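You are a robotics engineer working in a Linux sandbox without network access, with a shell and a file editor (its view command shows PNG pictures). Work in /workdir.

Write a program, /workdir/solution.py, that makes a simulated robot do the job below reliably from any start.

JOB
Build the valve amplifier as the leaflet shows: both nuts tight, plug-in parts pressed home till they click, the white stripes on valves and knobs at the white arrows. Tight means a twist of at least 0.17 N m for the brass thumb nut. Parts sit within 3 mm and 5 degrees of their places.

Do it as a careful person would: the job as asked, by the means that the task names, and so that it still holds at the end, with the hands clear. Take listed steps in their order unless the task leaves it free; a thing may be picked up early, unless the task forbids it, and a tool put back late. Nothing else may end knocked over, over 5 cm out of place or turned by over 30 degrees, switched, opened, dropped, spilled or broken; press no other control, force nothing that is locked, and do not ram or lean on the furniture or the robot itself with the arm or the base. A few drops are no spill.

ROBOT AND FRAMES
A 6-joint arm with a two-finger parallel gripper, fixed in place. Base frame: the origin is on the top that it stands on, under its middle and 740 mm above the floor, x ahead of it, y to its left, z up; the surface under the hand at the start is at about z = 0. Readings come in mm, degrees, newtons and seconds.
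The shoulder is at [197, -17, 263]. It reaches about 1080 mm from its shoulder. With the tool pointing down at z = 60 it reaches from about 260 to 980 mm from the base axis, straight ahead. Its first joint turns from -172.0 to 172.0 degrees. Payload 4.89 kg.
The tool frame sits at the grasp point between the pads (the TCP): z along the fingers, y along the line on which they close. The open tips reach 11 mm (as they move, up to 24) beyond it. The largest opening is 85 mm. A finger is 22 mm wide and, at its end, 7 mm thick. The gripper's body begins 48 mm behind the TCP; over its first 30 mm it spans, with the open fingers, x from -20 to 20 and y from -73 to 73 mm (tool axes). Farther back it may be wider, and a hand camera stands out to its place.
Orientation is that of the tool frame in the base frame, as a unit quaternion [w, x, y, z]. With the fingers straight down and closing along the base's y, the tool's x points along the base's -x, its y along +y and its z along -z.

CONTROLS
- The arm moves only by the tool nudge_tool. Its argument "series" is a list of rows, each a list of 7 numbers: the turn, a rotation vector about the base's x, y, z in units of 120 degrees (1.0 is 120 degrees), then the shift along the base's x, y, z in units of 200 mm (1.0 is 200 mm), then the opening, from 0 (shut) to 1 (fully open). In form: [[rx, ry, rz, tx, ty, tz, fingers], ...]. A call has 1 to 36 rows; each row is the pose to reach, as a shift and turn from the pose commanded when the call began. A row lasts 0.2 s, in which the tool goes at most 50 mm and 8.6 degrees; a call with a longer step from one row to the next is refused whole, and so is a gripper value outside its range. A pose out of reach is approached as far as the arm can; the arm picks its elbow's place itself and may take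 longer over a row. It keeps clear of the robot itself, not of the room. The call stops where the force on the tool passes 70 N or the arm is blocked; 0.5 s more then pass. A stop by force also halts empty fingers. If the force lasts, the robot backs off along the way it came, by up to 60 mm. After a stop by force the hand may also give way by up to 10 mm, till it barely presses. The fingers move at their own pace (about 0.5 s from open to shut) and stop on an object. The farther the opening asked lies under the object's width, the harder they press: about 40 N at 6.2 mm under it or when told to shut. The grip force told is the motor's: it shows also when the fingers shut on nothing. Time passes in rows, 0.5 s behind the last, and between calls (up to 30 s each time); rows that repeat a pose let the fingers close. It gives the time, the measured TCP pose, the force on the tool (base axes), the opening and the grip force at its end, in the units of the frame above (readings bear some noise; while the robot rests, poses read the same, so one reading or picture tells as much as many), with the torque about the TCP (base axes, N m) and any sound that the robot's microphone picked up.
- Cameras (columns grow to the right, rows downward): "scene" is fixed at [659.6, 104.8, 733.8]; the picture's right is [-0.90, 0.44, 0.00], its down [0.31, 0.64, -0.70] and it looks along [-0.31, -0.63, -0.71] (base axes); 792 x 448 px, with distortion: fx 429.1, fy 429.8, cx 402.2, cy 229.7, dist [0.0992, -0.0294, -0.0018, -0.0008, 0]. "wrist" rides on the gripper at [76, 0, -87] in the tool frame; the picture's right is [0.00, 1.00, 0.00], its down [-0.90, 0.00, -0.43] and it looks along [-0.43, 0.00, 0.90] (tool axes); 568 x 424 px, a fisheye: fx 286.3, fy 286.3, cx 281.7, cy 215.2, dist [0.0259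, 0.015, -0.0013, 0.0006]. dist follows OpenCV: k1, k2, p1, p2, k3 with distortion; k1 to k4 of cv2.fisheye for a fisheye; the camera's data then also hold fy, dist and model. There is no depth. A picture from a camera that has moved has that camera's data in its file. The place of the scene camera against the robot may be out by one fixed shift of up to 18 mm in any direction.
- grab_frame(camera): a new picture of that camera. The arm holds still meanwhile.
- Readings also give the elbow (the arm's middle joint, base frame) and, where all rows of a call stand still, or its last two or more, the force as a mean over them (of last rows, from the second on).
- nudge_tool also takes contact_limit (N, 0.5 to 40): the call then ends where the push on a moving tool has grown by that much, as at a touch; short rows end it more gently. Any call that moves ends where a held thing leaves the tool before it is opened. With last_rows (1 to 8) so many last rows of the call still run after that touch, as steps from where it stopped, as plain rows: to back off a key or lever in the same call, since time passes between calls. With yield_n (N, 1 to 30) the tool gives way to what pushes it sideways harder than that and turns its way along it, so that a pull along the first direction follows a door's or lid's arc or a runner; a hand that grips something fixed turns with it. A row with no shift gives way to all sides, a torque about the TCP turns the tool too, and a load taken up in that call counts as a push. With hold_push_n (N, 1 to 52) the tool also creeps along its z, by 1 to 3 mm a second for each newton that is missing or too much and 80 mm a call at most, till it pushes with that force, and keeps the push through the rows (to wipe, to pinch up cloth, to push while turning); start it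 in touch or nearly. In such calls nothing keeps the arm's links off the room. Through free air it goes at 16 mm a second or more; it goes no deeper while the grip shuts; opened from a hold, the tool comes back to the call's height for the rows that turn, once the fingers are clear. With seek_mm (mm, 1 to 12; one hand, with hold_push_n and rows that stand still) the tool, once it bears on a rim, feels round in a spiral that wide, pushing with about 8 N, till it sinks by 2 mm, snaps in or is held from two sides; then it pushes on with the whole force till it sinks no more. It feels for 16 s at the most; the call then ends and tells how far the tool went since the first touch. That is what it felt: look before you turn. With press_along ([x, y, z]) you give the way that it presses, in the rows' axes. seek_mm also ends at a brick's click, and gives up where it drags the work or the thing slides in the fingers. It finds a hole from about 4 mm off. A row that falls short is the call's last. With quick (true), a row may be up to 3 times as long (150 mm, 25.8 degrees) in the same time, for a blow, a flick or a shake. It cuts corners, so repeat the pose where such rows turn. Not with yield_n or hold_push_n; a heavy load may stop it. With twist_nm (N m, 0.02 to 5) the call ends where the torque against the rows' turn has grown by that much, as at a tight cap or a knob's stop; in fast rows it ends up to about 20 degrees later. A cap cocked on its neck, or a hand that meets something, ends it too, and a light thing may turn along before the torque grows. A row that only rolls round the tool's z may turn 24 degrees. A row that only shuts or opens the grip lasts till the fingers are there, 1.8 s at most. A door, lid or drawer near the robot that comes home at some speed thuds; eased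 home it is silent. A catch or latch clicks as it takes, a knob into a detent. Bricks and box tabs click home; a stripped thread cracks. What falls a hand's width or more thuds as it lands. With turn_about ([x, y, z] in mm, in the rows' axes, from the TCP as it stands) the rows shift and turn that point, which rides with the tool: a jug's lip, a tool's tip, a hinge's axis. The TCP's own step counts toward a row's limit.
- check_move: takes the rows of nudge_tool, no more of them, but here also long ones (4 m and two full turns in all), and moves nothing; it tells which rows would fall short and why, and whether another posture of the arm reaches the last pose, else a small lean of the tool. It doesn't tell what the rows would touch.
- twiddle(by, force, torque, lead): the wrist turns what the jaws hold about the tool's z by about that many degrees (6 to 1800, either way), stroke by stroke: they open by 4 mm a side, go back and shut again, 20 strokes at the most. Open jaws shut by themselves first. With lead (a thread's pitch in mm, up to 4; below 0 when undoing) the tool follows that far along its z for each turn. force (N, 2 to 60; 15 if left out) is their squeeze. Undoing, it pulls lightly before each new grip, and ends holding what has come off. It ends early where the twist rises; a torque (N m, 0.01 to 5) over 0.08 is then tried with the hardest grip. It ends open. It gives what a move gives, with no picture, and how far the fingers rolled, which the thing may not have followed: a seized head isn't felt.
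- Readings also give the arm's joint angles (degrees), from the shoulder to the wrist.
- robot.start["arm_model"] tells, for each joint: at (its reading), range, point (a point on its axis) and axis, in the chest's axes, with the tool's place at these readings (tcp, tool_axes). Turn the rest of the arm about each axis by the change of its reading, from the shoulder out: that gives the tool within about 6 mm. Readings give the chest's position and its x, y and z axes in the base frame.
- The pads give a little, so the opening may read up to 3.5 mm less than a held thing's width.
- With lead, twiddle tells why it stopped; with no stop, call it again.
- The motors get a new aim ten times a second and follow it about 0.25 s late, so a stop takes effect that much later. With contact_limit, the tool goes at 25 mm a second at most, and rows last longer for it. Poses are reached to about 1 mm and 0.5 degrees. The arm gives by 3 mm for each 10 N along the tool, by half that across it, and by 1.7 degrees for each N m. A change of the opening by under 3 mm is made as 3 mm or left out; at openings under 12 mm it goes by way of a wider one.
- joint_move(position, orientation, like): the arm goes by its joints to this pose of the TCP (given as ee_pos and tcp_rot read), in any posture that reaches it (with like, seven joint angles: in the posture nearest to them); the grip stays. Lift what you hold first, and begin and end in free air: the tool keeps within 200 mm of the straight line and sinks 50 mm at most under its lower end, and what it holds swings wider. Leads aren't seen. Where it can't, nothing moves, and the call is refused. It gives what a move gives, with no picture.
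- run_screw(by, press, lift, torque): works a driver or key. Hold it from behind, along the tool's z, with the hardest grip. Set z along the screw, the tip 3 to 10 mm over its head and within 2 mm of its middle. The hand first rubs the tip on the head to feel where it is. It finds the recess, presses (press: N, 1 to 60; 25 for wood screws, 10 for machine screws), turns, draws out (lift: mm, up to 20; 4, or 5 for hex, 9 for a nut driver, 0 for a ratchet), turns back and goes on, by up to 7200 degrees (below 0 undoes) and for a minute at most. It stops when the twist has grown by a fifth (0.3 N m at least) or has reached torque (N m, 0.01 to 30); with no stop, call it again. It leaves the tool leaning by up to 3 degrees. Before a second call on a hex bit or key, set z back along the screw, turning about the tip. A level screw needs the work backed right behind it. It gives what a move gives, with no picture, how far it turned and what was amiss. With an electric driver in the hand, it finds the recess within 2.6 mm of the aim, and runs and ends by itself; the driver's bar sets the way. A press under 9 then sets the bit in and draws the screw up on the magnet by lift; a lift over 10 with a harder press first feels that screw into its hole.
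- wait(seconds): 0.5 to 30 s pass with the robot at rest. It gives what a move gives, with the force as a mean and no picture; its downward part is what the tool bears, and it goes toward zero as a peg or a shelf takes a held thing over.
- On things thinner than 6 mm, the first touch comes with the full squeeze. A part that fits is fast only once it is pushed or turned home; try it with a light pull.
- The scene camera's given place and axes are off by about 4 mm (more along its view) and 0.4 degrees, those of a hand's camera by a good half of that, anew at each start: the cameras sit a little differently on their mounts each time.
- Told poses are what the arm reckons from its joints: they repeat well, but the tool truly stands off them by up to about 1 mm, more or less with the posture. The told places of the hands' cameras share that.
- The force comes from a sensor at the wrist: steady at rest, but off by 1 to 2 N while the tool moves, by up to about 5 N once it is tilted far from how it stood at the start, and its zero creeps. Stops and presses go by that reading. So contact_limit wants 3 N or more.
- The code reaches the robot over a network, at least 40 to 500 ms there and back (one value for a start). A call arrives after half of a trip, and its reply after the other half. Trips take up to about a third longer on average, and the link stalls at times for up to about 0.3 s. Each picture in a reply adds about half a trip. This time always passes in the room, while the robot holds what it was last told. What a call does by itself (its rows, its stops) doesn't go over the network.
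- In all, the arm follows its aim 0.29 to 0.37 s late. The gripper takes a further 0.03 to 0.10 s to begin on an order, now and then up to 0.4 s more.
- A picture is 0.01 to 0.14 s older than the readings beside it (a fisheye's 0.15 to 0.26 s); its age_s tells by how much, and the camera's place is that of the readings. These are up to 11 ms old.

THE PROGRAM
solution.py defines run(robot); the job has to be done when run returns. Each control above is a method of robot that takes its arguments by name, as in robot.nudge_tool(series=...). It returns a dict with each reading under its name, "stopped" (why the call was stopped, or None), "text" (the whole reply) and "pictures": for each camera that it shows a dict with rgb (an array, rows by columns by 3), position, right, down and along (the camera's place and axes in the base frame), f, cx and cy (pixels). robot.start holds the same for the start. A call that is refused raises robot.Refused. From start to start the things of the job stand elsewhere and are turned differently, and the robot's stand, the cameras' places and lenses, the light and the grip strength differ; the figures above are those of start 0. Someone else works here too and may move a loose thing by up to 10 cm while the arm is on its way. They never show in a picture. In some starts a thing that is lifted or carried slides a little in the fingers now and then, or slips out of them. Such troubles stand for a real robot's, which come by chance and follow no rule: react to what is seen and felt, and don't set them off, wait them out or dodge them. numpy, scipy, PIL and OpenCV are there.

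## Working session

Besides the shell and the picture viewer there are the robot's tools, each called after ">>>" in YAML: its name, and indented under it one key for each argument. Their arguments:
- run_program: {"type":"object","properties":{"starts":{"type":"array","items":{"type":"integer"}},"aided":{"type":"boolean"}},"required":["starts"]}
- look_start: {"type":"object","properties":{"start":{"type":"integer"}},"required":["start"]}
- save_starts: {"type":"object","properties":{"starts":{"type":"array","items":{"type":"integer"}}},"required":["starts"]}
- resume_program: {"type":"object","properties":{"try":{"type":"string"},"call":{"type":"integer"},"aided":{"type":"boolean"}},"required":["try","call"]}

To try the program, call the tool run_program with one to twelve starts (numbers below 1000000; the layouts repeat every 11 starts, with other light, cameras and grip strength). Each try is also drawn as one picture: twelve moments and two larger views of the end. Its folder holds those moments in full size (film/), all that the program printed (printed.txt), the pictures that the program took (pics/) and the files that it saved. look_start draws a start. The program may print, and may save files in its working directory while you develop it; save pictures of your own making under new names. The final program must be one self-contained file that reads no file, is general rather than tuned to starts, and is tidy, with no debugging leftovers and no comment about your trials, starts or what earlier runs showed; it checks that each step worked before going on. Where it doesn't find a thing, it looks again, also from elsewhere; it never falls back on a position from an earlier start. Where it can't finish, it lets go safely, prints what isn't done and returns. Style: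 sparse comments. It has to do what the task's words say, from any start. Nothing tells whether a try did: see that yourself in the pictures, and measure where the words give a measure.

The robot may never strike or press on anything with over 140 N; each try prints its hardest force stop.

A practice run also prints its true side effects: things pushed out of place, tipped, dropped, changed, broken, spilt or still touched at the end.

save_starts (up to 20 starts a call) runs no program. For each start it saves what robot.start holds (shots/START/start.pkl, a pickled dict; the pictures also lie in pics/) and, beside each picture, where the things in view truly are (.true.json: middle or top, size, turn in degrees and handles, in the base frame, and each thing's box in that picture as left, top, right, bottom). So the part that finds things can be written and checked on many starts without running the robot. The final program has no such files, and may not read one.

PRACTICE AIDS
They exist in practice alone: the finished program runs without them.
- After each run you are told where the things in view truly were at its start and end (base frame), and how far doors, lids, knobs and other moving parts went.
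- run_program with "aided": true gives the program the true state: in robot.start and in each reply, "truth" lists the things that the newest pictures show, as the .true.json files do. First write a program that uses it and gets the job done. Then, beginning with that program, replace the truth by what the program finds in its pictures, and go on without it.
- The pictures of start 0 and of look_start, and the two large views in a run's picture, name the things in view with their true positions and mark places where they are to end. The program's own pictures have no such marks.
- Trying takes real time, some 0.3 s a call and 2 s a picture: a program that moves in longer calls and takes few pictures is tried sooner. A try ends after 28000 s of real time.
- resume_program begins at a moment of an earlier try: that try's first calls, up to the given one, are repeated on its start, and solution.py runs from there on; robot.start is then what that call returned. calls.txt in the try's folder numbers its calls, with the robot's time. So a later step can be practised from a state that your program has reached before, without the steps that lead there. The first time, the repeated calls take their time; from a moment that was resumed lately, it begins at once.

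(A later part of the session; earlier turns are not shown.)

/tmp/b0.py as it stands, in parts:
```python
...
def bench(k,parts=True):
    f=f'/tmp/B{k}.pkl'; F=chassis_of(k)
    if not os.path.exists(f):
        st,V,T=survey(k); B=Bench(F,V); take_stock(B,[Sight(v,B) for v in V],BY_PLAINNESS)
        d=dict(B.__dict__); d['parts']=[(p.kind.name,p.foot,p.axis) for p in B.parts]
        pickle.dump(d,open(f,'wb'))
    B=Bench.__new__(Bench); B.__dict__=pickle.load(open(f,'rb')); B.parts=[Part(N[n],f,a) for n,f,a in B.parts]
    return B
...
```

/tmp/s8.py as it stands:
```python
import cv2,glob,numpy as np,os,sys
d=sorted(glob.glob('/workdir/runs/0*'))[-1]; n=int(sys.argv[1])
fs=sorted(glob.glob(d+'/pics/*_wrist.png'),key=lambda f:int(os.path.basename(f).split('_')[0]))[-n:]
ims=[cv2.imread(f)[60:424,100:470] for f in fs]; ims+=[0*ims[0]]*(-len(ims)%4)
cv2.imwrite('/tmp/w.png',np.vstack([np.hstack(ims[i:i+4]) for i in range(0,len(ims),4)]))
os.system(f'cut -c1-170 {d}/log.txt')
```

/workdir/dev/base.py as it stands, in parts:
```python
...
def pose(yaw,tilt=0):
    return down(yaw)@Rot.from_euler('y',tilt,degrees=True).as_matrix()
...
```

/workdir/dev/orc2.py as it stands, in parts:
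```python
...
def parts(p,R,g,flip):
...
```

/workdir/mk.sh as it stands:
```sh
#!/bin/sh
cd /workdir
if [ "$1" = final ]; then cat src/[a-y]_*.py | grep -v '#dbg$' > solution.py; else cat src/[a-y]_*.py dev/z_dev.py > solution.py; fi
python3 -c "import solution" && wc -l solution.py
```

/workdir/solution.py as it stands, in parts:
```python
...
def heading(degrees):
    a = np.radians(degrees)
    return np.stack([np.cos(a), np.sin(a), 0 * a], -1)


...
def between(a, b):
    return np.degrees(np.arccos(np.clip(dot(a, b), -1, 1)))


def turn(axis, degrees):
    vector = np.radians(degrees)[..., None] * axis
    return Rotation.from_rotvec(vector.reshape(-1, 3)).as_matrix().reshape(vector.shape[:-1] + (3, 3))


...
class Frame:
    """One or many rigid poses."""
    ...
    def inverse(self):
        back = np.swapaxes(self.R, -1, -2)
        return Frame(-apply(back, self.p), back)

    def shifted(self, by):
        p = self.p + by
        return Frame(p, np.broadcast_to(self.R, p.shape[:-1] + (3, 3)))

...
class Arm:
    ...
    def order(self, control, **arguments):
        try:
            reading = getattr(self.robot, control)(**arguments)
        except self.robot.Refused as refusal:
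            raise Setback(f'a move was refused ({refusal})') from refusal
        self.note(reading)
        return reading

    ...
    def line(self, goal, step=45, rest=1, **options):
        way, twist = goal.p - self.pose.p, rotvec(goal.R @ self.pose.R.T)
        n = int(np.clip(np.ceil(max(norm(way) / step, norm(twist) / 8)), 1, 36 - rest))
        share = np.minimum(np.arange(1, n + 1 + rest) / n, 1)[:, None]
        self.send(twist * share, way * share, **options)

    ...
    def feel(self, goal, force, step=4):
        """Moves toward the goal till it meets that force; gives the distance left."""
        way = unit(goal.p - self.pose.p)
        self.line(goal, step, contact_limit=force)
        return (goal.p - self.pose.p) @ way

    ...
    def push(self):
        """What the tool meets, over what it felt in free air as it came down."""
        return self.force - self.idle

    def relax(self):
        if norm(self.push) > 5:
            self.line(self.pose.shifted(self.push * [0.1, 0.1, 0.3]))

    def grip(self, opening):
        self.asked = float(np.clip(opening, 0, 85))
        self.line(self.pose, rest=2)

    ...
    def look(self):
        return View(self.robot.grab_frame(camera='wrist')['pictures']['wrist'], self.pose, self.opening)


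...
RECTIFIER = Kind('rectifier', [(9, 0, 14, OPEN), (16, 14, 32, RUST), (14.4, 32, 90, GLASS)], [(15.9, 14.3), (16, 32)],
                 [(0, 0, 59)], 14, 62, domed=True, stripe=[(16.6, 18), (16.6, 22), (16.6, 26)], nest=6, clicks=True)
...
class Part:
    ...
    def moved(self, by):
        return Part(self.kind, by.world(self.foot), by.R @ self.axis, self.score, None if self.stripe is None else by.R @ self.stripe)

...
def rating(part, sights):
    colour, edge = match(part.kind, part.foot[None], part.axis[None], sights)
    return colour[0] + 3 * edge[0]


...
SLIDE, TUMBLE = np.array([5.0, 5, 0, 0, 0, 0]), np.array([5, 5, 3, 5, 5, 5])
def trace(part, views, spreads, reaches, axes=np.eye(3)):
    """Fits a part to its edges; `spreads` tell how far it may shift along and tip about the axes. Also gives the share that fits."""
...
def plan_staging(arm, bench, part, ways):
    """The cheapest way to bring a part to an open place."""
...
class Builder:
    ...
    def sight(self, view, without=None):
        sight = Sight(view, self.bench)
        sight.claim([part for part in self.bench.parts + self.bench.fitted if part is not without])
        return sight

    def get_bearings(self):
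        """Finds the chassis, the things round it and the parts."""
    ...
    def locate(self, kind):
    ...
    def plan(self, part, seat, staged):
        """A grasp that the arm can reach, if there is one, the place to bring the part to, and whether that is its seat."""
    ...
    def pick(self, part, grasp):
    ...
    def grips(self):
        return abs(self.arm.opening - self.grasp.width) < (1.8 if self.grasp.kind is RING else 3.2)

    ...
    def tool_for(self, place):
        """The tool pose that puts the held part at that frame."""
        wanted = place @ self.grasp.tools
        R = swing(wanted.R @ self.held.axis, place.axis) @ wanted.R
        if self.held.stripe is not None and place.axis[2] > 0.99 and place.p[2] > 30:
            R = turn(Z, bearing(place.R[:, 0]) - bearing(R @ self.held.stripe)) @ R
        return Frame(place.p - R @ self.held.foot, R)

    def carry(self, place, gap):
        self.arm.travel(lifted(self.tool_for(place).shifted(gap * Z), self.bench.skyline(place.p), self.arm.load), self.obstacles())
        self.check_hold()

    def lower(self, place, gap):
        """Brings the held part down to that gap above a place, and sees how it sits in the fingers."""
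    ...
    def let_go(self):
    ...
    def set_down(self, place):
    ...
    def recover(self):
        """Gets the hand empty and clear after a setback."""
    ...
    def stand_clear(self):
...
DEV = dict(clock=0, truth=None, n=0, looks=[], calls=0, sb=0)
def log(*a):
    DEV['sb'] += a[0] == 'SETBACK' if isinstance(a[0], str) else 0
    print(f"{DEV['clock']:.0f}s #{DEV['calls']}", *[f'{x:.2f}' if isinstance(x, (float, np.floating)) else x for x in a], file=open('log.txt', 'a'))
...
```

View /tmp/w.png

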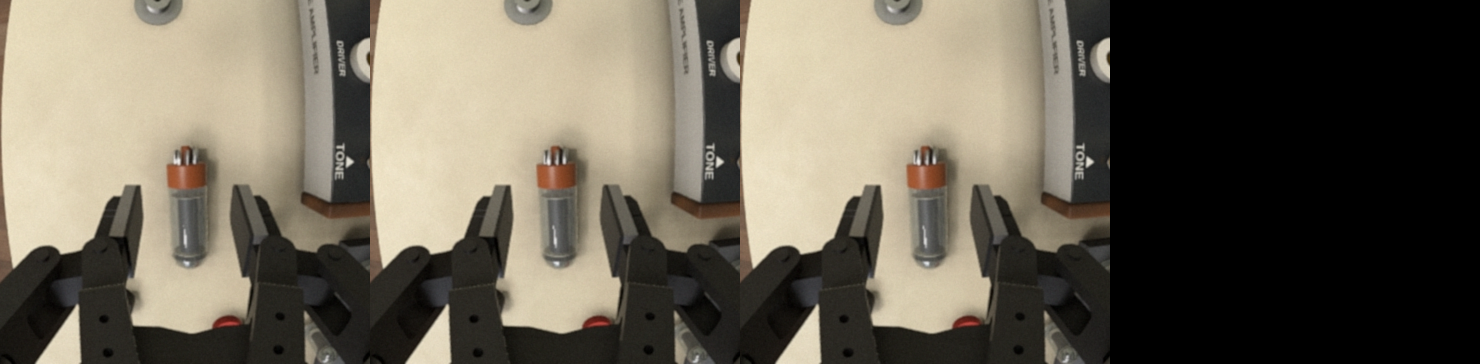

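>>> resume_program:
  try: "037_start408"
  call: 66
  aided: true

```text
start 408: the program ran to its end; ended at 156 s after 6 calls; force stops 0; side effects: amp rectifier is still touched; picture: runs/040_start408/film.png
truly, at the start (base frame, mm): amplifier chassis middle [285.0, -550.0, 52.0], turned 90.0 degrees; ring transformer middle [562.0, -703.0, 14.0], turned 51.0 degrees; clamp plate middle [506.0, -573.0, 6.0], turned 48.0 degrees; ring transformer middle [308.0, -912.0, 14.0], turned 147.0 degrees; clamp plate middle [225.0, -905.0, 6.0], turned 90.0 degrees; red damper ring middle [439.0, -263.0, 6.0], turned 149.0 degrees; red damper ring middle [365.0, -157.0, 6.0], turned -92.0 degrees; brass thumb nut middle [413.0, -630.0, 7.0], turned -6.0 degrees; brass thumb nut middle [372.0, -840.0, 7.0], turned 49.0 degrees; power valve middle [132.0, -257.0, 46.0], turned -15.0 degrees; driver valve middle [307.0, -327.0, 42.0], turned 89.0 degrees; blue capacitor middle [457.0, -752.0, 23.0], turned 161.0 degrees; black knob middle [543.0, -297.0, 9.0], turned -134.0 degrees; power valve middle [240.0, -257.0, 52.0], turned 89.0 degrees; driver valve middle [348.0, -254.0, 29.0], turned 29.0 degrees; blue capacitor middle [168.0, -785.0, 23.0], turned -125.0 degrees
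truly, at the end (base frame, mm): amplifier chassis middle [285.0, -550.0, 52.0], turned 90.0 degrees; ring transformer middle [562.0, -703.0, 14.0], turned 51.0 degrees; clamp plate middle [506.0, -573.0, 6.0], turned 48.0 degrees; ring transformer middle [308.0, -912.0, 14.0], turned 147.0 degrees; clamp plate middle [225.0, -905.0, 6.0], turned 90.0 degrees; red damper ring middle [365.0, -157.0, 6.0], turned -92.0 degrees; brass thumb nut middle [413.0, -630.0, 7.0], turned -6.0 degrees; brass thumb nut middle [372.0, -840.0, 7.0], turned 49.0 degrees; power valve middle [132.0, -257.0, 46.0], turned -15.0 degrees; driver valve middle [307.0, -327.0, 42.0], turned 89.0 degrees; blue capacitor middle [457.0, -752.0, 23.0], turned 161.0 degrees; black knob middle [543.0, -297.0, 9.0], turned -134.0 degrees; power valve middle [240.0, -257.0, 52.0], turned 89.0 degrees; driver valve middle [348.0, -254.0, 29.0], turned 29.0 degrees; blue capacitor middle [168.0, -785.0, 23.0], turned -125.0 degrees; black knob middle [337.0, -94.0, 9.0], turned -166.0 degrees
```

```bash
cd /workdir; python3 /tmp/s8.py 3
```

```text
0s #1 === [ 481.4 -441.4   64.1] 41.60 [ 0.3  0.4 -1.8]  [([132.0, -257.0, 46.0], 0), ([240.0, -257.0, 52.0], 0)]
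153s #3 === [ 481.4 -441.4   64.1] 41.60 [ 0.2  0.5 -1.8]  [([132.0, -257.0, 46.0], 0), ([240.0, -257.0, 52.0], 0)]
154s #5 === [ 481.4 -441.4   64.1] 41.60 [ 0.3  0.5 -1.8]  [([132.0, -257.0, 46.0], 0), ([240.0, -257.0, 52.0], 0)]
156s #6 END cpu 0.44
```

View /tmp/w.png

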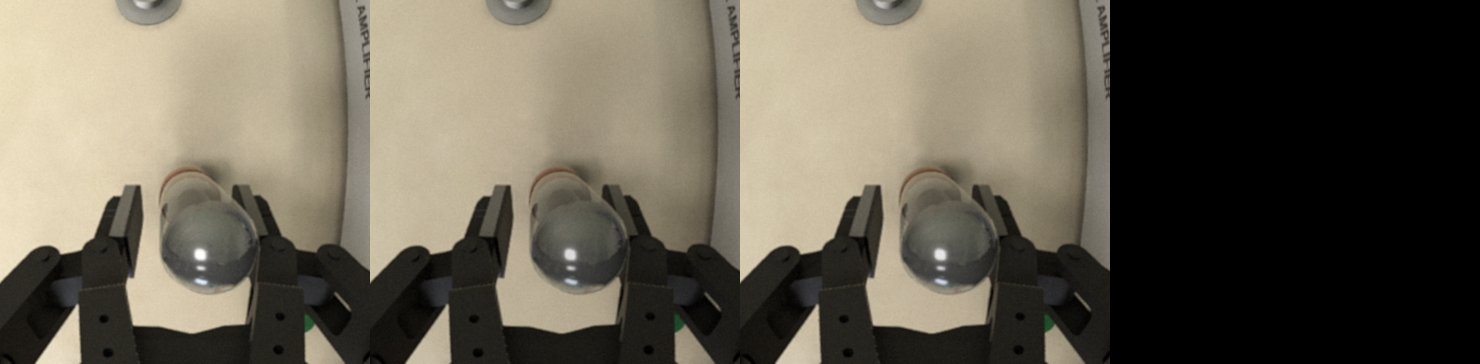

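```bash
cd /workdir; cat > dev/x_rel2.py <<'EOF'


def release(arm, variant, full):
    o = arm.opening
    steps = {0: [full] * 3, 1: [o + 3] * 6 + [full] * 2, 2: [o - 2] * 4 + [o + 2] * 6 + [full] * 2}[variant]
    arm.order('nudge_tool', series=[[0] * 6 + [s / 85] for s in steps]); arm.asked = full
def _run(robot):
    b = Builder(robot); b.get_bearings(); arm, bench = b.arm, b.bench
    rng = np.random.default_rng(int(abs(bench.chassis.p[0]))); n = int(rng.integers(3))
    while DEV['calls'] < 330:
        DEV['sb'] = 0
        try:
            part = b.locate(RECTIFIER); part.attempts = 0
            if part.upright:
                part.stripe = X; p = float(rng.choice([0, 22, 42, 52]))
                _, grasp, place = plan_staging(arm, bench, part, [(p, 0, 0), (-p, 0, 0), (12, 0, 9), (0, 0, 9)])
                part.stripe = X
            else:
                grasp, place, _ = b.plan(part, None, 0)
            b.pick(part, grasp); b.held.stripe = None
            if grasp.tilt:
                b.set_down(place); continue
            b.carry(place, 18); b.lower(place, 18)
            for k in range(14):
                tilt = rng.uniform(0, 2.0) * (k > 0); way = heading(rng.uniform(0, 360))
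                goal = b.tool_for(place); goal = Frame(place.p, turn(way, tilt)) @ Frame(-place.p) @ goal
                if k: arm.line(goal.shifted(rng.uniform(6, 9) * Z), 6)
                arm.feel(goal.shifted(-10 * Z), 3.5, 2); dz, f, o = (arm.pose.p - goal.p)[2], arm.push.copy(), arm.opening
                arm.relax(); n += 1
                release(arm, n % 3, grasp.opening)
                view = arm.look(); up = Part(RECTIFIER, place.p); sight = b.sight(view)
                slid, share0 = trace(up, [view], SLIDE / 2, (3, 1.5))
                seen, share = trace(up, [view], np.array([1, 1, 0.1, 4, 4, 0.1]), (6, 4, 2))
                r = rating(slid, [sight]); bad = r < 1.2 or share0 < 0.2 or (between(seen.axis, Z) > 3.5 and share > share0)
                log('=== REL', n % 3, 'pitch', int(grasp.pitch), 'k', k, 'tilt', round(tilt, 1), 'dz', round(dz, 1), f, o, '->', round(float(between(seen.axis, Z)), 1), round(share0, 2), round(share, 2), round(float(r), 1), slid.foot - up.foot, 'BAD' * bool(bad))
                if bad or k == 13 or DEV['calls'] > 330: break
                arm.grip(0)
                if not b.grips(): break
                b.held = Part(RECTIFIER, place.p).moved(arm.pose.inverse()); b.held.foot[1] = 0
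            bench.parts.append(Part(RECTIFIER, place.p)); b.let_go()
        except Setback as e:
            log('=== SETBACK', e)
            if 'in sight' in str(e): break
            with suppress(Setback): b.recover()
    b.stand_clear()
EOF
./mk.sh; cat dev/x_rel2.py >> solution.py; tail -75 solution.py | head -22
```

```text
2107 solution.py
    print(f"{DEV['clock']:.0f}s #{DEV['calls']}", *[f'{x:.2f}' if isinstance(x, (float, np.floating)) else x for x in a], file=open('log.txt', 'a'))
def show(p):
    s = f"<{p.kind.name[:5]} {p.middle.round(1)} s{p.score:.1f}" + ('' if p.upright else f' ax{p.axis.round(2)}')
    T = [t for t in DEV['truth'] or [] if p.kind.name.split()[0][:5] in t['name'] and (p.kind is not TRANSFORMER or 'transf' in t['name'])]
    if T:
        t = min(T, key=lambda t: norm(p.middle - t['centre'])); d = t['centre'] - p.middle
        if norm(d) < 25: s += f" T{d.round(1)}" + (f" y{t['yaw'] - 90:.0f}" if p.kind.stripe else '') + (f" t{t['tilt']}" if t['tilt'] else '')
    return s + '>'
class Spy:
    def __init__(s, r): s.r = r; s.start = r.start; s.Refused = r.Refused
    def __getattr__(s, n):
        def f(**k):
            assert DEV['calls'] < 1150 and DEV['sb'] < 9, 'dev cap'
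            d = getattr(s.r, n)(**k); DEV['calls'] += 1
            DEV['clock'] = d.get('clock', DEV['clock']); DEV['gf'] = d.get('gripper_force')
            if n == 'grab_frame':
                DEV['truth'] = d.get('truth')
                DEV['looks'].append(dict(call=DEV['calls'], p=d.get('ee_pos'), q=d.get('tcp_rot'), o=d.get('opening'), truth=d.get('truth'), mount=View.mount.tolist(), last=DEV.get('last')))
            elif 'ee_pos' in d: DEV['last'] = (d['ee_pos'], d['tcp_rot'], d['opening'])
            if n == 'check_move' and 'would fall short' in d['text']: log('check:', d['text'][:200])
            if d.get('heard') and d['heard'] != 'snap': log('HEARD', d['heard'])
            return d
```

>>> run_program:
  starts: [400,401,402,403,404,405,406,407,408,409,410]
  aided: true

```text
start 400: the program ran to its end; ended at 737 s after 376 calls; force stops 0; side effects: none; picture: runs/041_start400/film.png
truly, at the start (base frame, mm): amplifier chassis middle [349.0, -532.0, 52.0], turned -162.0 degrees; ring transformer middle [199.0, -735.0, 14.0], turned -24.0 degrees; clamp plate middle [117.0, -826.0, 6.0], turned -93.0 degrees; ring transformer middle [43.0, -767.0, 14.0], turned -171.0 degrees; clamp plate middle [76.0, -941.0, 6.0], turned 28.0 degrees; red damper ring middle [40.0, -556.0, 6.0], turned 36.0 degrees; red damper ring middle [279.0, -355.0, 6.0], turned -102.0 degrees; brass thumb nut middle [344.0, -716.0, 7.0], turned 18.0 degrees; brass thumb nut middle [288.0, -733.0, 7.0], turned -178.0 degrees; power valve middle [60.0, -293.0, 46.0], turned 180.0 degrees; driver valve middle [205.0, -335.0, 42.0], turned 90.0 degrees; blue capacitor middle [335.0, -845.0, 23.0], turned 144.0 degrees; black knob middle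 [401.0, -244.0, 9.0], turned 159.0 degrees; power valve middle [137.0, -265.0, 52.0], turned 90.0 degrees; driver valve middle [205.0, -265.0, 42.0], turned 90.0 degrees; blue capacitor middle [191.0, -857.0, 23.0], turned -176.0 degrees
truly, at the end (base frame, mm): amplifier chassis middle [349.0, -532.0, 52.0], turned -162.0 degrees; ring transformer middle [199.0, -735.0, 14.0], turned -24.0 degrees; clamp plate middle [117.0, -826.0, 6.0], turned -93.0 degrees; ring transformer middle [43.0, -767.0, 14.0], turned -170.0 degrees; clamp plate middle [76.0, -941.0, 6.0], turned 28.0 degrees; red damper ring middle [40.0, -556.0, 6.0], turned 36.0 degrees; red damper ring middle [279.0, -355.0, 6.0], turned -102.0 degrees; brass thumb nut middle [344.0, -716.0, 7.0], turned 18.0 degrees; brass thumb nut middle [288.0, -733.0, 7.0], turned -178.0 degrees; power valve middle [60.0, -293.0, 46.0], turned 180.0 degrees; driver valve middle [205.0, -335.0, 42.0], turned 90.0 degrees; blue capacitor middle [335.0, -845.0, 23.0], turned 144.0 degrees; black knob middle [401.0, -244.0, 9.0], turned 159.0 degrees; power valve middle [137.0, -265.0, 52.0], turned 90.0 degrees; driver valve middle [205.0, -265.0, 42.0], turned 90.0 degrees; blue capacitor middle [191.0, -857.0, 23.0], turned -176.0 degrees

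start 401: the program ran to its end; ended at 815 s after 350 calls; force stops 0; side effects: none; picture: runs/041_start401/film.png
truly, at the start (base frame, mm): amplifier chassis middle [299.0, -552.0, 52.0], turned 86.0 degrees; ring transformer middle [117.0, -907.0, 14.0], turned -146.0 degrees; clamp plate middle [304.0, -787.0, 6.0], turned 8.0 degrees; ring transformer middle [227.0, -979.0, 14.0], turned -13.0 degrees; clamp plate middle [223.0, -884.0, 6.0], turned -64.0 degrees; red damper ring middle [378.0, -793.0, 6.0], turned -53.0 degrees; red damper ring middle [127.0, -291.0, 6.0], turned -8.0 degrees; brass thumb nut middle [446.0, -796.0, 7.0], turned -96.0 degrees; brass thumb nut middle [303.0, -963.0, 7.0], turned -164.0 degrees; power valve middle [236.0, -335.0, 52.0], turned 90.0 degrees; driver valve middle [304.0, -334.0, 42.0], turned 90.0 degrees; blue capacitor middle [468.0, -616.0, 23.0], turned 139.0 degrees; black knob middle [474.0, -354.0, 9.0], turned 42.0 degrees; power valve middle [235.0, -265.0, 52.0], turned 90.0 degrees; driver valve middle [357.0, -294.0, 29.0], turned 21.0 degrees; blue capacitor middle [214.0, -817.0, 23.0], turned -106.0 degrees
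truly, at the end (base frame, mm): amplifier chassis middle [299.0, -552.0, 52.0], turned 86.0 degrees; ring transformer middle [117.0, -907.0, 14.0], turned -146.0 degrees; clamp plate middle [304.0, -787.0, 6.0], turned 8.0 degrees; ring transformer middle [227.0, -979.0, 14.0], turned -13.0 degrees; clamp plate middle [223.0, -884.0, 6.0], turned -64.0 degrees; red damper ring middle [378.0, -793.0, 6.0], turned -53.0 degrees; red damper ring middle [127.0, -291.0, 6.0], turned -8.0 degrees; brass thumb nut middle [446.0, -796.0, 7.0], turned -96.0 degrees; brass thumb nut middle [303.0, -963.0, 7.0], turned -164.0 degrees; power valve middle [236.0, -335.0, 52.0], turned 90.0 degrees; driver valve middle [304.0, -334.0, 42.0], turned 90.0 degrees; blue capacitor middle [468.0, -616.0, 23.0], turned 139.0 degrees; black knob middle [474.0, -354.0, 9.0], turned 42.0 degrees; power valve middle [235.0, -265.0, 52.0], turned 90.0 degrees; driver valve middle [357.0, -294.0, 29.0], turned 21.0 degrees; blue capacitor middle [214.0, -817.0, 23.0], turned -106.0 degrees

start 402: the program ran to its end; ended at 705 s after 338 calls; force stops 0; side effects: none; picture: runs/041_start402/film.png
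truly, at the start (base frame, mm): amplifier chassis middle [243.0, -557.0, 52.0], turned 91.0 degrees; ring transformer middle [218.0, -786.0, 14.0], turned 160.0 degrees; clamp plate middle [98.0, -947.0, 6.0], turned -151.0 degrees; ring transformer middle [123.0, -770.0, 14.0], turned 138.0 degrees; clamp plate middle [457.0, -892.0, 6.0], turned 69.0 degrees; red damper ring middle [318.0, -117.0, 6.0], turned 139.0 degrees; red damper ring middle [199.0, -130.0, 6.0], turned 91.0 degrees; brass thumb nut middle [499.0, -711.0, 7.0], turned 38.0 degrees; brass thumb nut middle [317.0, -860.0, 7.0], turned 39.0 degrees; power valve middle [145.0, -341.0, 52.0], turned 85.0 degrees; driver valve middle [278.0, -323.0, 10.0], turned 92.0 degrees; blue capacitor middle [382.0, -606.0, 23.0], turned 24.0 degrees; black knob middle [359.0, -307.0, 9.0], turned 118.0 degrees; power valve middle [151.0, -272.0, 52.0], turned 85.0 degrees; driver valve middle [218.0, -277.0, 42.0], turned 85.0 degrees; blue capacitor middle [205.0, -924.0, 23.0], turned -153.0 degrees
truly, at the end (base frame, mm): amplifier chassis middle [243.0, -557.0, 52.0], turned 91.0 degrees; ring transformer middle [218.0, -786.0, 14.0], turned 160.0 degrees; clamp plate middle [98.0, -947.0, 6.0], turned -151.0 degrees; ring transformer middle [123.0, -770.0, 14.0], turned 138.0 degrees; clamp plate middle [457.0, -892.0, 6.0], turned 69.0 degrees; red damper ring middle [318.0, -117.0, 6.0], turned 139.0 degrees; red damper ring middle [199.0, -130.0, 6.0], turned 91.0 degrees; brass thumb nut middle [499.0, -711.0, 7.0], turned 38.0 degrees; brass thumb nut middle [317.0, -860.0, 7.0], turned 39.0 degrees; power valve middle [145.0, -341.0, 52.0], turned 85.0 degrees; driver valve middle [278.0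, -323.0, 10.0], turned 92.0 degrees; blue capacitor middle [382.0, -606.0, 23.0], turned 24.0 degrees; black knob middle [359.0, -307.0, 9.0], turned 118.0 degrees; power valve middle [151.0, -272.0, 52.0], turned 85.0 degrees; driver valve middle [218.0, -277.0, 42.0], turned 85.0 degrees; blue capacitor middle [205.0, -924.0, 23.0], turned -153.0 degrees

start 403: the program ran to its end; ended at 795 s after 337 calls; force stops 0; side effects: none; picture: runs/041_start403/film.png
truly, at the start (base frame, mm): amplifier chassis middle [627.0, 142.0, 52.0], turned 124.0 degrees; ring transformer middle [331.0, 151.0, 14.0], turned -92.0 degrees; clamp plate middle [341.0, -25.0, 6.0], turned -138.0 degrees; ring transformer middle [470.0, -106.0, 14.0], turned -99.0 degrees; clamp plate middle [381.0, -197.0, 6.0], turned -131.0 degrees; red damper ring middle [492.0, 331.0, 6.0], turned -169.0 degrees; red damper ring middle [979.0, 216.0, 6.0], turned 19.0 degrees; brass thumb nut middle [472.0, -10.0, 7.0], turned -21.0 degrees; brass thumb nut middle [380.0, 40.0, 7.0], turned -83.0 degrees; power valve middle [637.0, 374.0, 52.0], turned 45.0 degrees; driver valve middle [685.0, 326.0, 42.0], turned 45.0 degrees; blue capacitor middle [384.0, -89.0, 23.0], turned 48.0 degrees; black knob middle [871.0, 280.0, 9.0], turned 45.0 degrees; power valve middle [687.0, 423.0, 52.0], turned 45.0 degrees; driver valve middle [736.0, 319.0, 29.0], turned 35.0 degrees; blue capacitor middle [478.0, 52.0, 23.0], turned -143.0 degrees
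truly, at the end (base frame, mm): amplifier chassis middle [627.0, 142.0, 52.0], turned 124.0 degrees; ring transformer middle [331.0, 151.0, 14.0], turned -92.0 degrees; clamp plate middle [341.0, -25.0, 6.0], turned -138.0 degrees; ring transformer middle [470.0, -106.0, 14.0], turned -99.0 degrees; clamp plate middle [381.0, -197.0, 6.0], turned -131.0 degrees; red damper ring middle [492.0, 331.0, 6.0], turned -169.0 degrees; red damper ring middle [979.0, 216.0, 6.0], turned 19.0 degrees; brass thumb nut middle [472.0, -10.0, 7.0], turned -21.0 degrees; brass thumb nut middle [380.0, 40.0, 7.0], turned -83.0 degrees; power valve middle [637.0, 374.0, 52.0], turned 45.0 degrees; driver valve middle [685.0, 326.0, 42.0], turned 45.0 degrees; blue capacitor middle [384.0, -89.0, 23.0], turned 48.0 degrees; black knob middle [871.0, 280.0, 9.0], turned 45.0 degrees; power valve middle [687.0, 423.0, 52.0], turned 45.0 degrees; driver valve middle [736.0, 319.0, 29.0], turned 35.0 degrees; blue capacitor middle [478.0, 52.0, 23.0], turned -143.0 degrees

start 404: the program ran to its end; ended at 718 s after 337 calls; force stops 0; side effects: none; picture: runs/041_start404/film.png
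truly, at the start (base frame, mm): amplifier chassis middle [411.0, -522.0, 52.0], turned 176.0 degrees; ring transformer middle [174.0, -725.0, 14.0], turned -34.0 degrees; clamp plate middle [155.0, -534.0, 6.0], turned 180.0 degrees; ring transformer middle [510.0, -752.0, 14.0], turned -177.0 degrees; clamp plate middle [306.0, -734.0, 6.0], turned 143.0 degrees; red damper ring middle [502.0, -257.0, 6.0], turned 80.0 degrees; red damper ring middle [372.0, -353.0, 6.0], turned -48.0 degrees; brass thumb nut middle [342.0, -667.0, 7.0], turned 52.0 degrees; brass thumb nut middle [422.0, -718.0, 7.0], turned 176.0 degrees; power valve middle [71.0, -258.0, 15.0], turned 95.0 degrees; driver valve middle [340.0, -377.0, 29.0], turned -152.0 degrees; blue capacitor middle [199.0, -972.0, 23.0], turned -159.0 degrees; black knob middle [410.0, -246.0, 9.0], turned 114.0 degrees; power valve middle [181.0, -202.0, 52.0], turned 85.0 degrees; driver valve middle [249.0, -208.0, 42.0], turned 85.0 degrees; blue capacitor middle [312.0, -863.0, 23.0], turned 158.0 degrees
truly, at the end (base frame, mm): amplifier chassis middle [411.0, -522.0, 52.0], turned 176.0 degrees; ring transformer middle [174.0, -725.0, 14.0], turned -34.0 degrees; clamp plate middle [155.0, -534.0, 6.0], turned 180.0 degrees; ring transformer middle [510.0, -752.0, 14.0], turned -177.0 degrees; clamp plate middle [306.0, -734.0, 6.0], turned 143.0 degrees; red damper ring middle [512.0, -260.0, 6.0], turned 73.0 degrees; red damper ring middle [372.0, -353.0, 6.0], turned -48.0 degrees; brass thumb nut middle [342.0, -667.0, 7.0], turned 52.0 degrees; brass thumb nut middle [422.0, -718.0, 7.0], turned 176.0 degrees; power valve middle [71.0, -258.0, 15.0], turned 95.0 degrees; driver valve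 middle [340.0, -377.0, 29.0], turned -152.0 degrees; blue capacitor middle [199.0, -972.0, 23.0], turned -159.0 degrees; black knob middle [389.0, -261.0, 9.0], turned 100.0 degrees; power valve middle [181.0, -202.0, 52.0], turned 85.0 degrees; driver valve middle [249.0, -208.0, 42.0], turned 85.0 degrees; blue capacitor middle [312.0, -863.0, 23.0], turned 158.0 degrees

start 405: the program ran to its end; ended at 650 s after 356 calls; force stops 0; side effects: none; picture: runs/041_start405/film.png
truly, at the start (base frame, mm): amplifier chassis middle [425.0, -501.0, 52.0], turned 5.0 degrees; ring transformer middle [295.0, -905.0, 14.0], turned -171.0 degrees; clamp plate middle [369.0, -707.0, 6.0], turned -14.0 degrees; ring transformer middle [222.0, -710.0, 14.0], turned -150.0 degrees; clamp plate middle [211.0, -613.0, 6.0], turned 129.0 degrees; red damper ring middle [417.0, -166.0, 6.0], turned -135.0 degrees; red damper ring middle [434.0, -331.0, 6.0], turned 21.0 degrees; brass thumb nut middle [341.0, -821.0, 7.0], turned 132.0 degrees; brass thumb nut middle [506.0, -803.0, 7.0], turned -125.0 degrees; power valve middle [164.0, -389.0, 46.0], turned 22.0 degrees; driver valve middle [367.0, -330.0, 29.0], turned -112.0 degrees; blue capacitor middle [307.0, -668.0, 23.0], turned -66.0 degrees; black knob middle [489.0, -300.0, 9.0], turned 47.0 degrees; power valve middle [265.0, -270.0, 52.0], turned 88.0 degrees; driver valve middle [393.0, -250.0, 10.0], turned -93.0 degrees; blue capacitor middle [425.0, -816.0, 23.0], turned -167.0 degrees
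truly, at the end (base frame, mm): amplifier chassis middle [425.0, -501.0, 52.0], turned 5.0 degrees; ring transformer middle [295.0, -905.0, 14.0], turned -171.0 degrees; clamp plate middle [369.0, -707.0, 6.0], turned -14.0 degrees; ring transformer middle [222.0, -710.0, 14.0], turned -150.0 degrees; clamp plate middle [211.0, -613.0, 6.0], turned 129.0 degrees; red damper ring middle [417.0, -166.0, 6.0], turned -135.0 degrees; red damper ring middle [434.0, -331.0, 6.0], turned 21.0 degrees; brass thumb nut middle [341.0, -821.0, 7.0], turned 132.0 degrees; brass thumb nut middle [506.0, -803.0, 7.0], turned -125.0 degrees; power valve middle [164.0, -389.0, 46.0], turned 22.0 degrees; driver valve middle [367.0, -330.0, 29.0], turned -112.0 degrees; blue capacitor middle [307.0, -668.0, 23.0], turned -66.0 degrees; black knob middle [489.0, -300.0, 9.0], turned 47.0 degrees; power valve middle [265.0, -270.0, 52.0], turned 88.0 degrees; driver valve middle [393.0, -250.0, 10.0], turned -93.0 degrees; blue capacitor middle [425.0, -816.0, 23.0], turned -167.0 degrees

start 406: the program ran to its end; ended at 825 s after 344 calls; force stops 0; side effects: none; picture: runs/041_start406/film.png
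truly, at the start (base frame, mm): amplifier chassis middle [284.0, -520.0, 52.0], turned -176.0 degrees; ring transformer middle [393.0, -699.0, 14.0], turned -1.0 degrees; clamp plate middle [231.0, -861.0, 6.0], turned 122.0 degrees; ring transformer middle [183.0, -694.0, 14.0], turned 106.0 degrees; clamp plate middle [210.0, -970.0, 6.0], turned 13.0 degrees; red damper ring middle [430.0, -214.0, 6.0], turned 178.0 degrees; red damper ring middle [381.0, -293.0, 6.0], turned -107.0 degrees; brass thumb nut middle [517.0, -680.0, 7.0], turned -73.0 degrees; brass thumb nut middle [426.0, -901.0, 7.0], turned 34.0 degrees; power valve middle [215.0, -395.0, 37.0], turned 42.0 degrees; driver valve middle [304.0, -334.0, 42.0], turned 90.0 degrees; blue capacitor middle [269.0, -697.0, 23.0], turned 134.0 degrees; black knob middle [453.0, -356.0, 9.0], turned 109.0 degrees; power valve middle [101.0, -359.0, 46.0], turned -77.0 degrees; driver valve middle [303.0, -264.0, 42.0], turned 90.0 degrees; blue capacitor middle [491.0, -744.0, 23.0], turned -80.0 degrees
truly, at the end (base frame, mm): amplifier chassis middle [284.0, -520.0, 52.0], turned -176.0 degrees; ring transformer middle [393.0, -699.0, 14.0], turned -1.0 degrees; clamp plate middle [231.0, -861.0, 6.0], turned 122.0 degrees; ring transformer middle [183.0, -694.0, 14.0], turned 106.0 degrees; clamp plate middle [210.0, -970.0, 6.0], turned 13.0 degrees; red damper ring middle [430.0, -214.0, 6.0], turned 178.0 degrees; red damper ring middle [381.0, -293.0, 6.0], turned -107.0 degrees; brass thumb nut middle [517.0, -680.0, 7.0], turned -73.0 degrees; brass thumb nut middle [426.0, -901.0, 7.0], turned 34.0 degrees; power valve middle [215.0, -395.0, 37.0], turned 41.0 degrees; driver valve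 middle [304.0, -334.0, 42.0], turned 90.0 degrees; blue capacitor middle [269.0, -697.0, 23.0], turned 134.0 degrees; black knob middle [453.0, -356.0, 9.0], turned 109.0 degrees; power valve middle [101.0, -359.0, 46.0], turned -77.0 degrees; driver valve middle [303.0, -264.0, 42.0], turned 90.0 degrees; blue capacitor middle [491.0, -744.0, 23.0], turned -80.0 degrees

start 407: the program ran to its end; ended at 115 s after 48 calls; force stops 0; side effects: none; picture: runs/041_start407/film.png
truly, at the start (base frame, mm): amplifier chassis middle [371.0, -625.0, 52.0], turned -177.0 degrees; ring transformer middle [190.0, -965.0, 14.0], turned -25.0 degrees; clamp plate middle [140.0, -522.0, 6.0], turned -172.0 degrees; ring transformer middle [89.0, -858.0, 14.0], turned -10.0 degrees; clamp plate middle [112.0, -644.0, 6.0], turned -136.0 degrees; red damper ring middle [493.0, -166.0, 6.0], turned -84.0 degrees; red damper ring middle [221.0, -481.0, 6.0], turned 99.0 degrees; brass thumb nut middle [429.0, -784.0, 7.0], turned -50.0 degrees; brass thumb nut middle [238.0, -785.0, 7.0], turned -158.0 degrees; power valve middle [297.0, -472.0, 46.0], turned 20.0 degrees; driver valve middle [255.0, -374.0, 29.0], turned 103.0 degrees; blue capacitor middle [367.0, -868.0, 23.0], turned -78.0 degrees; black knob middle [351.0, -237.0, 9.0], turned 80.0 degrees; power valve middle [209.0, -422.0, 46.0], turned -73.0 degrees; driver valve middle [255.0, -265.0, 42.0], turned 90.0 degrees; blue capacitor middle [219.0, -876.0, 23.0], turned -107.0 degrees
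truly, at the end (base frame, mm): amplifier chassis middle [371.0, -625.0, 52.0], turned -177.0 degrees; ring transformer middle [190.0, -965.0, 14.0], turned -25.0 degrees; clamp plate middle [140.0, -522.0, 6.0], turned -172.0 degrees; ring transformer middle [89.0, -858.0, 14.0], turned -10.0 degrees; clamp plate middle [112.0, -644.0, 6.0], turned -136.0 degrees; red damper ring middle [493.0, -166.0, 6.0], turned -84.0 degrees; red damper ring middle [221.0, -481.0, 6.0], turned 99.0 degrees; brass thumb nut middle [429.0, -784.0, 7.0], turned -50.0 degrees; brass thumb nut middle [238.0, -785.0, 7.0], turned -158.0 degrees; power valve middle [297.0, -472.0, 46.0], turned 20.0 degrees; driver valve middle [255.0, -374.0, 29.0], turned 103.0 degrees; blue capacitor middle [367.0, -868.0, 23.0], turned -78.0 degrees; black knob middle [351.0, -237.0, 9.0], turned 80.0 degrees; power valve middle [209.0, -422.0, 46.0], turned -73.0 degrees; driver valve middle [255.0, -265.0, 42.0], turned 90.0 degrees; blue capacitor middle [219.0, -876.0, 23.0], turned -107.0 degrees
CRASH

start 408: the program ran to its end; ended at 719 s after 346 calls; force stops 0; side effects: none; picture: runs/041_start408/film.png
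truly, at the start (base frame, mm): amplifier chassis middle [285.0, -550.0, 52.0], turned 90.0 degrees; ring transformer middle [562.0, -703.0, 14.0], turned 51.0 degrees; clamp plate middle [506.0, -573.0, 6.0], turned 48.0 degrees; ring transformer middle [308.0, -912.0, 14.0], turned 147.0 degrees; clamp plate middle [225.0, -905.0, 6.0], turned 90.0 degrees; red damper ring middle [439.0, -263.0, 6.0], turned 149.0 degrees; red damper ring middle [365.0, -157.0, 6.0], turned -92.0 degrees; brass thumb nut middle [413.0, -630.0, 7.0], turned -6.0 degrees; brass thumb nut middle [372.0, -840.0, 7.0], turned 49.0 degrees; power valve middle [132.0, -257.0, 46.0], turned -15.0 degrees; driver valve middle [307.0, -327.0, 42.0], turned 89.0 degrees; blue capacitor middle [457.0, -752.0, 23.0], turned 161.0 degrees; black knob middle [543.0, -297.0, 9.0], turned -134.0 degrees; power valve middle [240.0, -257.0, 52.0], turned 89.0 degrees; driver valve middle [348.0, -254.0, 29.0], turned 29.0 degrees; blue capacitor middle [168.0, -785.0, 23.0], turned -125.0 degrees
truly, at the end (base frame, mm): amplifier chassis middle [285.0, -550.0, 52.0], turned 90.0 degrees; ring transformer middle [562.0, -703.0, 14.0], turned 51.0 degrees; clamp plate middle [506.0, -573.0, 6.0], turned 48.0 degrees; ring transformer middle [308.0, -912.0, 14.0], turned 147.0 degrees; clamp plate middle [225.0, -905.0, 6.0], turned 90.0 degrees; red damper ring middle [439.0, -263.0, 6.0], turned 149.0 degrees; red damper ring middle [365.0, -157.0, 6.0], turned -92.0 degrees; brass thumb nut middle [413.0, -630.0, 7.0], turned -6.0 degrees; brass thumb nut middle [372.0, -840.0, 7.0], turned 49.0 degrees; power valve middle [132.0, -257.0, 46.0], turned -15.0 degrees; driver valve middle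 [307.0, -327.0, 42.0], turned 89.0 degrees; blue capacitor middle [457.0, -752.0, 23.0], turned 161.0 degrees; black knob middle [543.0, -297.0, 9.0], turned -134.0 degrees; power valve middle [240.0, -257.0, 52.0], turned 89.0 degrees; driver valve middle [348.0, -254.0, 29.0], turned 29.0 degrees; blue capacitor middle [168.0, -785.0, 23.0], turned -125.0 degrees

start 409: the program ran to its end; ended at 730 s after 339 calls; force stops 0; side effects: none; picture: runs/041_start409/film.png
truly, at the start (base frame, mm): amplifier chassis middle [548.0, 317.0, 52.0], turned 176.0 degrees; ring transformer middle [938.0, 165.0, 14.0], turned 171.0 degrees; clamp plate middle [453.0, 478.0, 6.0], turned -9.0 degrees; ring transformer middle [572.0, 149.0, 14.0], turned -79.0 degrees; clamp plate middle [1051.0, 278.0, 6.0], turned -148.0 degrees; red damper ring middle [441.0, 125.0, 6.0], turned 144.0 degrees; red damper ring middle [359.0, 517.0, 6.0], turned -161.0 degrees; brass thumb nut middle [693.0, 483.0, 7.0], turned 163.0 degrees; brass thumb nut middle [834.0, 318.0, 7.0], turned 155.0 degrees; power valve middle [334.0, 268.0, 52.0], turned 178.0 degrees; driver valve middle [337.0, 396.0, 10.0], turned 179.0 degrees; blue capacitor middle [891.0, 332.0, 23.0], turned 84.0 degrees; black knob middle [137.0, 360.0, 9.0], turned -81.0 degrees; power valve middle [347.0, 117.0, 46.0], turned 78.0 degrees; driver valve middle [266.0, 338.0, 42.0], turned 178.0 degrees; blue capacitor middle [684.0, 164.0, 23.0], turned 113.0 degrees
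truly, at the end (base frame, mm): amplifier chassis middle [548.0, 317.0, 52.0], turned 176.0 degrees; ring transformer middle [938.0, 165.0, 14.0], turned 171.0 degrees; clamp plate middle [453.0, 478.0, 6.0], turned -9.0 degrees; ring transformer middle [572.0, 149.0, 14.0], turned -79.0 degrees; clamp plate middle [1051.0, 278.0, 6.0], turned -148.0 degrees; red damper ring middle [441.0, 125.0, 6.0], turned 144.0 degrees; red damper ring middle [359.0, 517.0, 6.0], turned -161.0 degrees; brass thumb nut middle [693.0, 483.0, 7.0], turned 163.0 degrees; brass thumb nut middle [834.0, 318.0, 7.0], turned 155.0 degrees; power valve middle [334.0, 268.0, 52.0], turned 178.0 degrees; driver valve middle [337.0, 396.0, 10.0], turned 179.0 degrees; blue capacitor middle [891.0, 332.0, 23.0], turned 84.0 degrees; black knob middle [137.0, 360.0, 9.0], turned -81.0 degrees; power valve middle [347.0, 117.0, 46.0], turned 78.0 degrees; driver valve middle [266.0, 338.0, 42.0], turned 178.0 degrees; blue capacitor middle [684.0, 164.0, 23.0], turned 113.0 degrees

start 410: the program ran to its end; ended at 713 s after 339 calls; force stops 0; side effects: none; picture: runs/041_start410/film.png
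truly, at the start (base frame, mm): amplifier chassis middle [302.0, -440.0, 52.0], turned -4.0 degrees; ring transformer middle [286.0, -991.0, 14.0], turned -159.0 degrees; clamp plate middle [200.0, -595.0, 6.0], turned -110.0 degrees; ring transformer middle [-22.0, -824.0, 14.0], turned -17.0 degrees; clamp plate middle [123.0, -768.0, 6.0], turned 157.0 degrees; red damper ring middle [57.0, -495.0, 6.0], turned 116.0 degrees; red damper ring middle [302.0, -217.0, 6.0], turned -170.0 degrees; brass thumb nut middle [293.0, -579.0, 7.0], turned 68.0 degrees; brass thumb nut middle [322.0, -635.0, 7.0], turned -67.0 degrees; power valve middle [1.0, -274.0, 15.0], turned -174.0 degrees; driver valve middle [243.0, -249.0, 29.0], turned -173.0 degrees; blue capacitor middle [276.0, -695.0, 23.0], turned 167.0 degrees; black knob middle [455.0, -244.0, 9.0], turned 133.0 degrees; power valve middle [126.0, -266.0, 35.0], turned 175.0 degrees; driver valve middle [205.0, -215.0, 42.0], turned 90.0 degrees; blue capacitor middle [51.0, -626.0, 23.0], turned -128.0 degrees
truly, at the end (base frame, mm): amplifier chassis middle [302.0, -440.0, 52.0], turned -4.0 degrees; ring transformer middle [286.0, -991.0, 14.0], turned -159.0 degrees; clamp plate middle [200.0, -595.0, 6.0], turned -110.0 degrees; ring transformer middle [-22.0, -824.0, 14.0], turned -17.0 degrees; clamp plate middle [123.0, -768.0, 6.0], turned 157.0 degrees; red damper ring middle [57.0, -495.0, 6.0], turned 116.0 degrees; red damper ring middle [302.0, -217.0, 6.0], turned -170.0 degrees; brass thumb nut middle [293.0, -579.0, 7.0], turned 68.0 degrees; brass thumb nut middle [322.0, -635.0, 7.0], turned -67.0 degrees; power valve middle [1.0, -274.0, 15.0], turned -174.0 degrees; driver valve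 middle [243.0, -249.0, 29.0], turned -173.0 degrees; blue capacitor middle [276.0, -695.0, 23.0], turned 167.0 degrees; black knob middle [455.0, -244.0, 9.0], turned 133.0 degrees; power valve middle [126.0, -266.0, 35.0], turned 175.0 degrees; driver valve middle [205.0, -215.0, 42.0], turned 90.0 degrees; blue capacitor middle [51.0, -626.0, 23.0], turned -128.0 degrees
```

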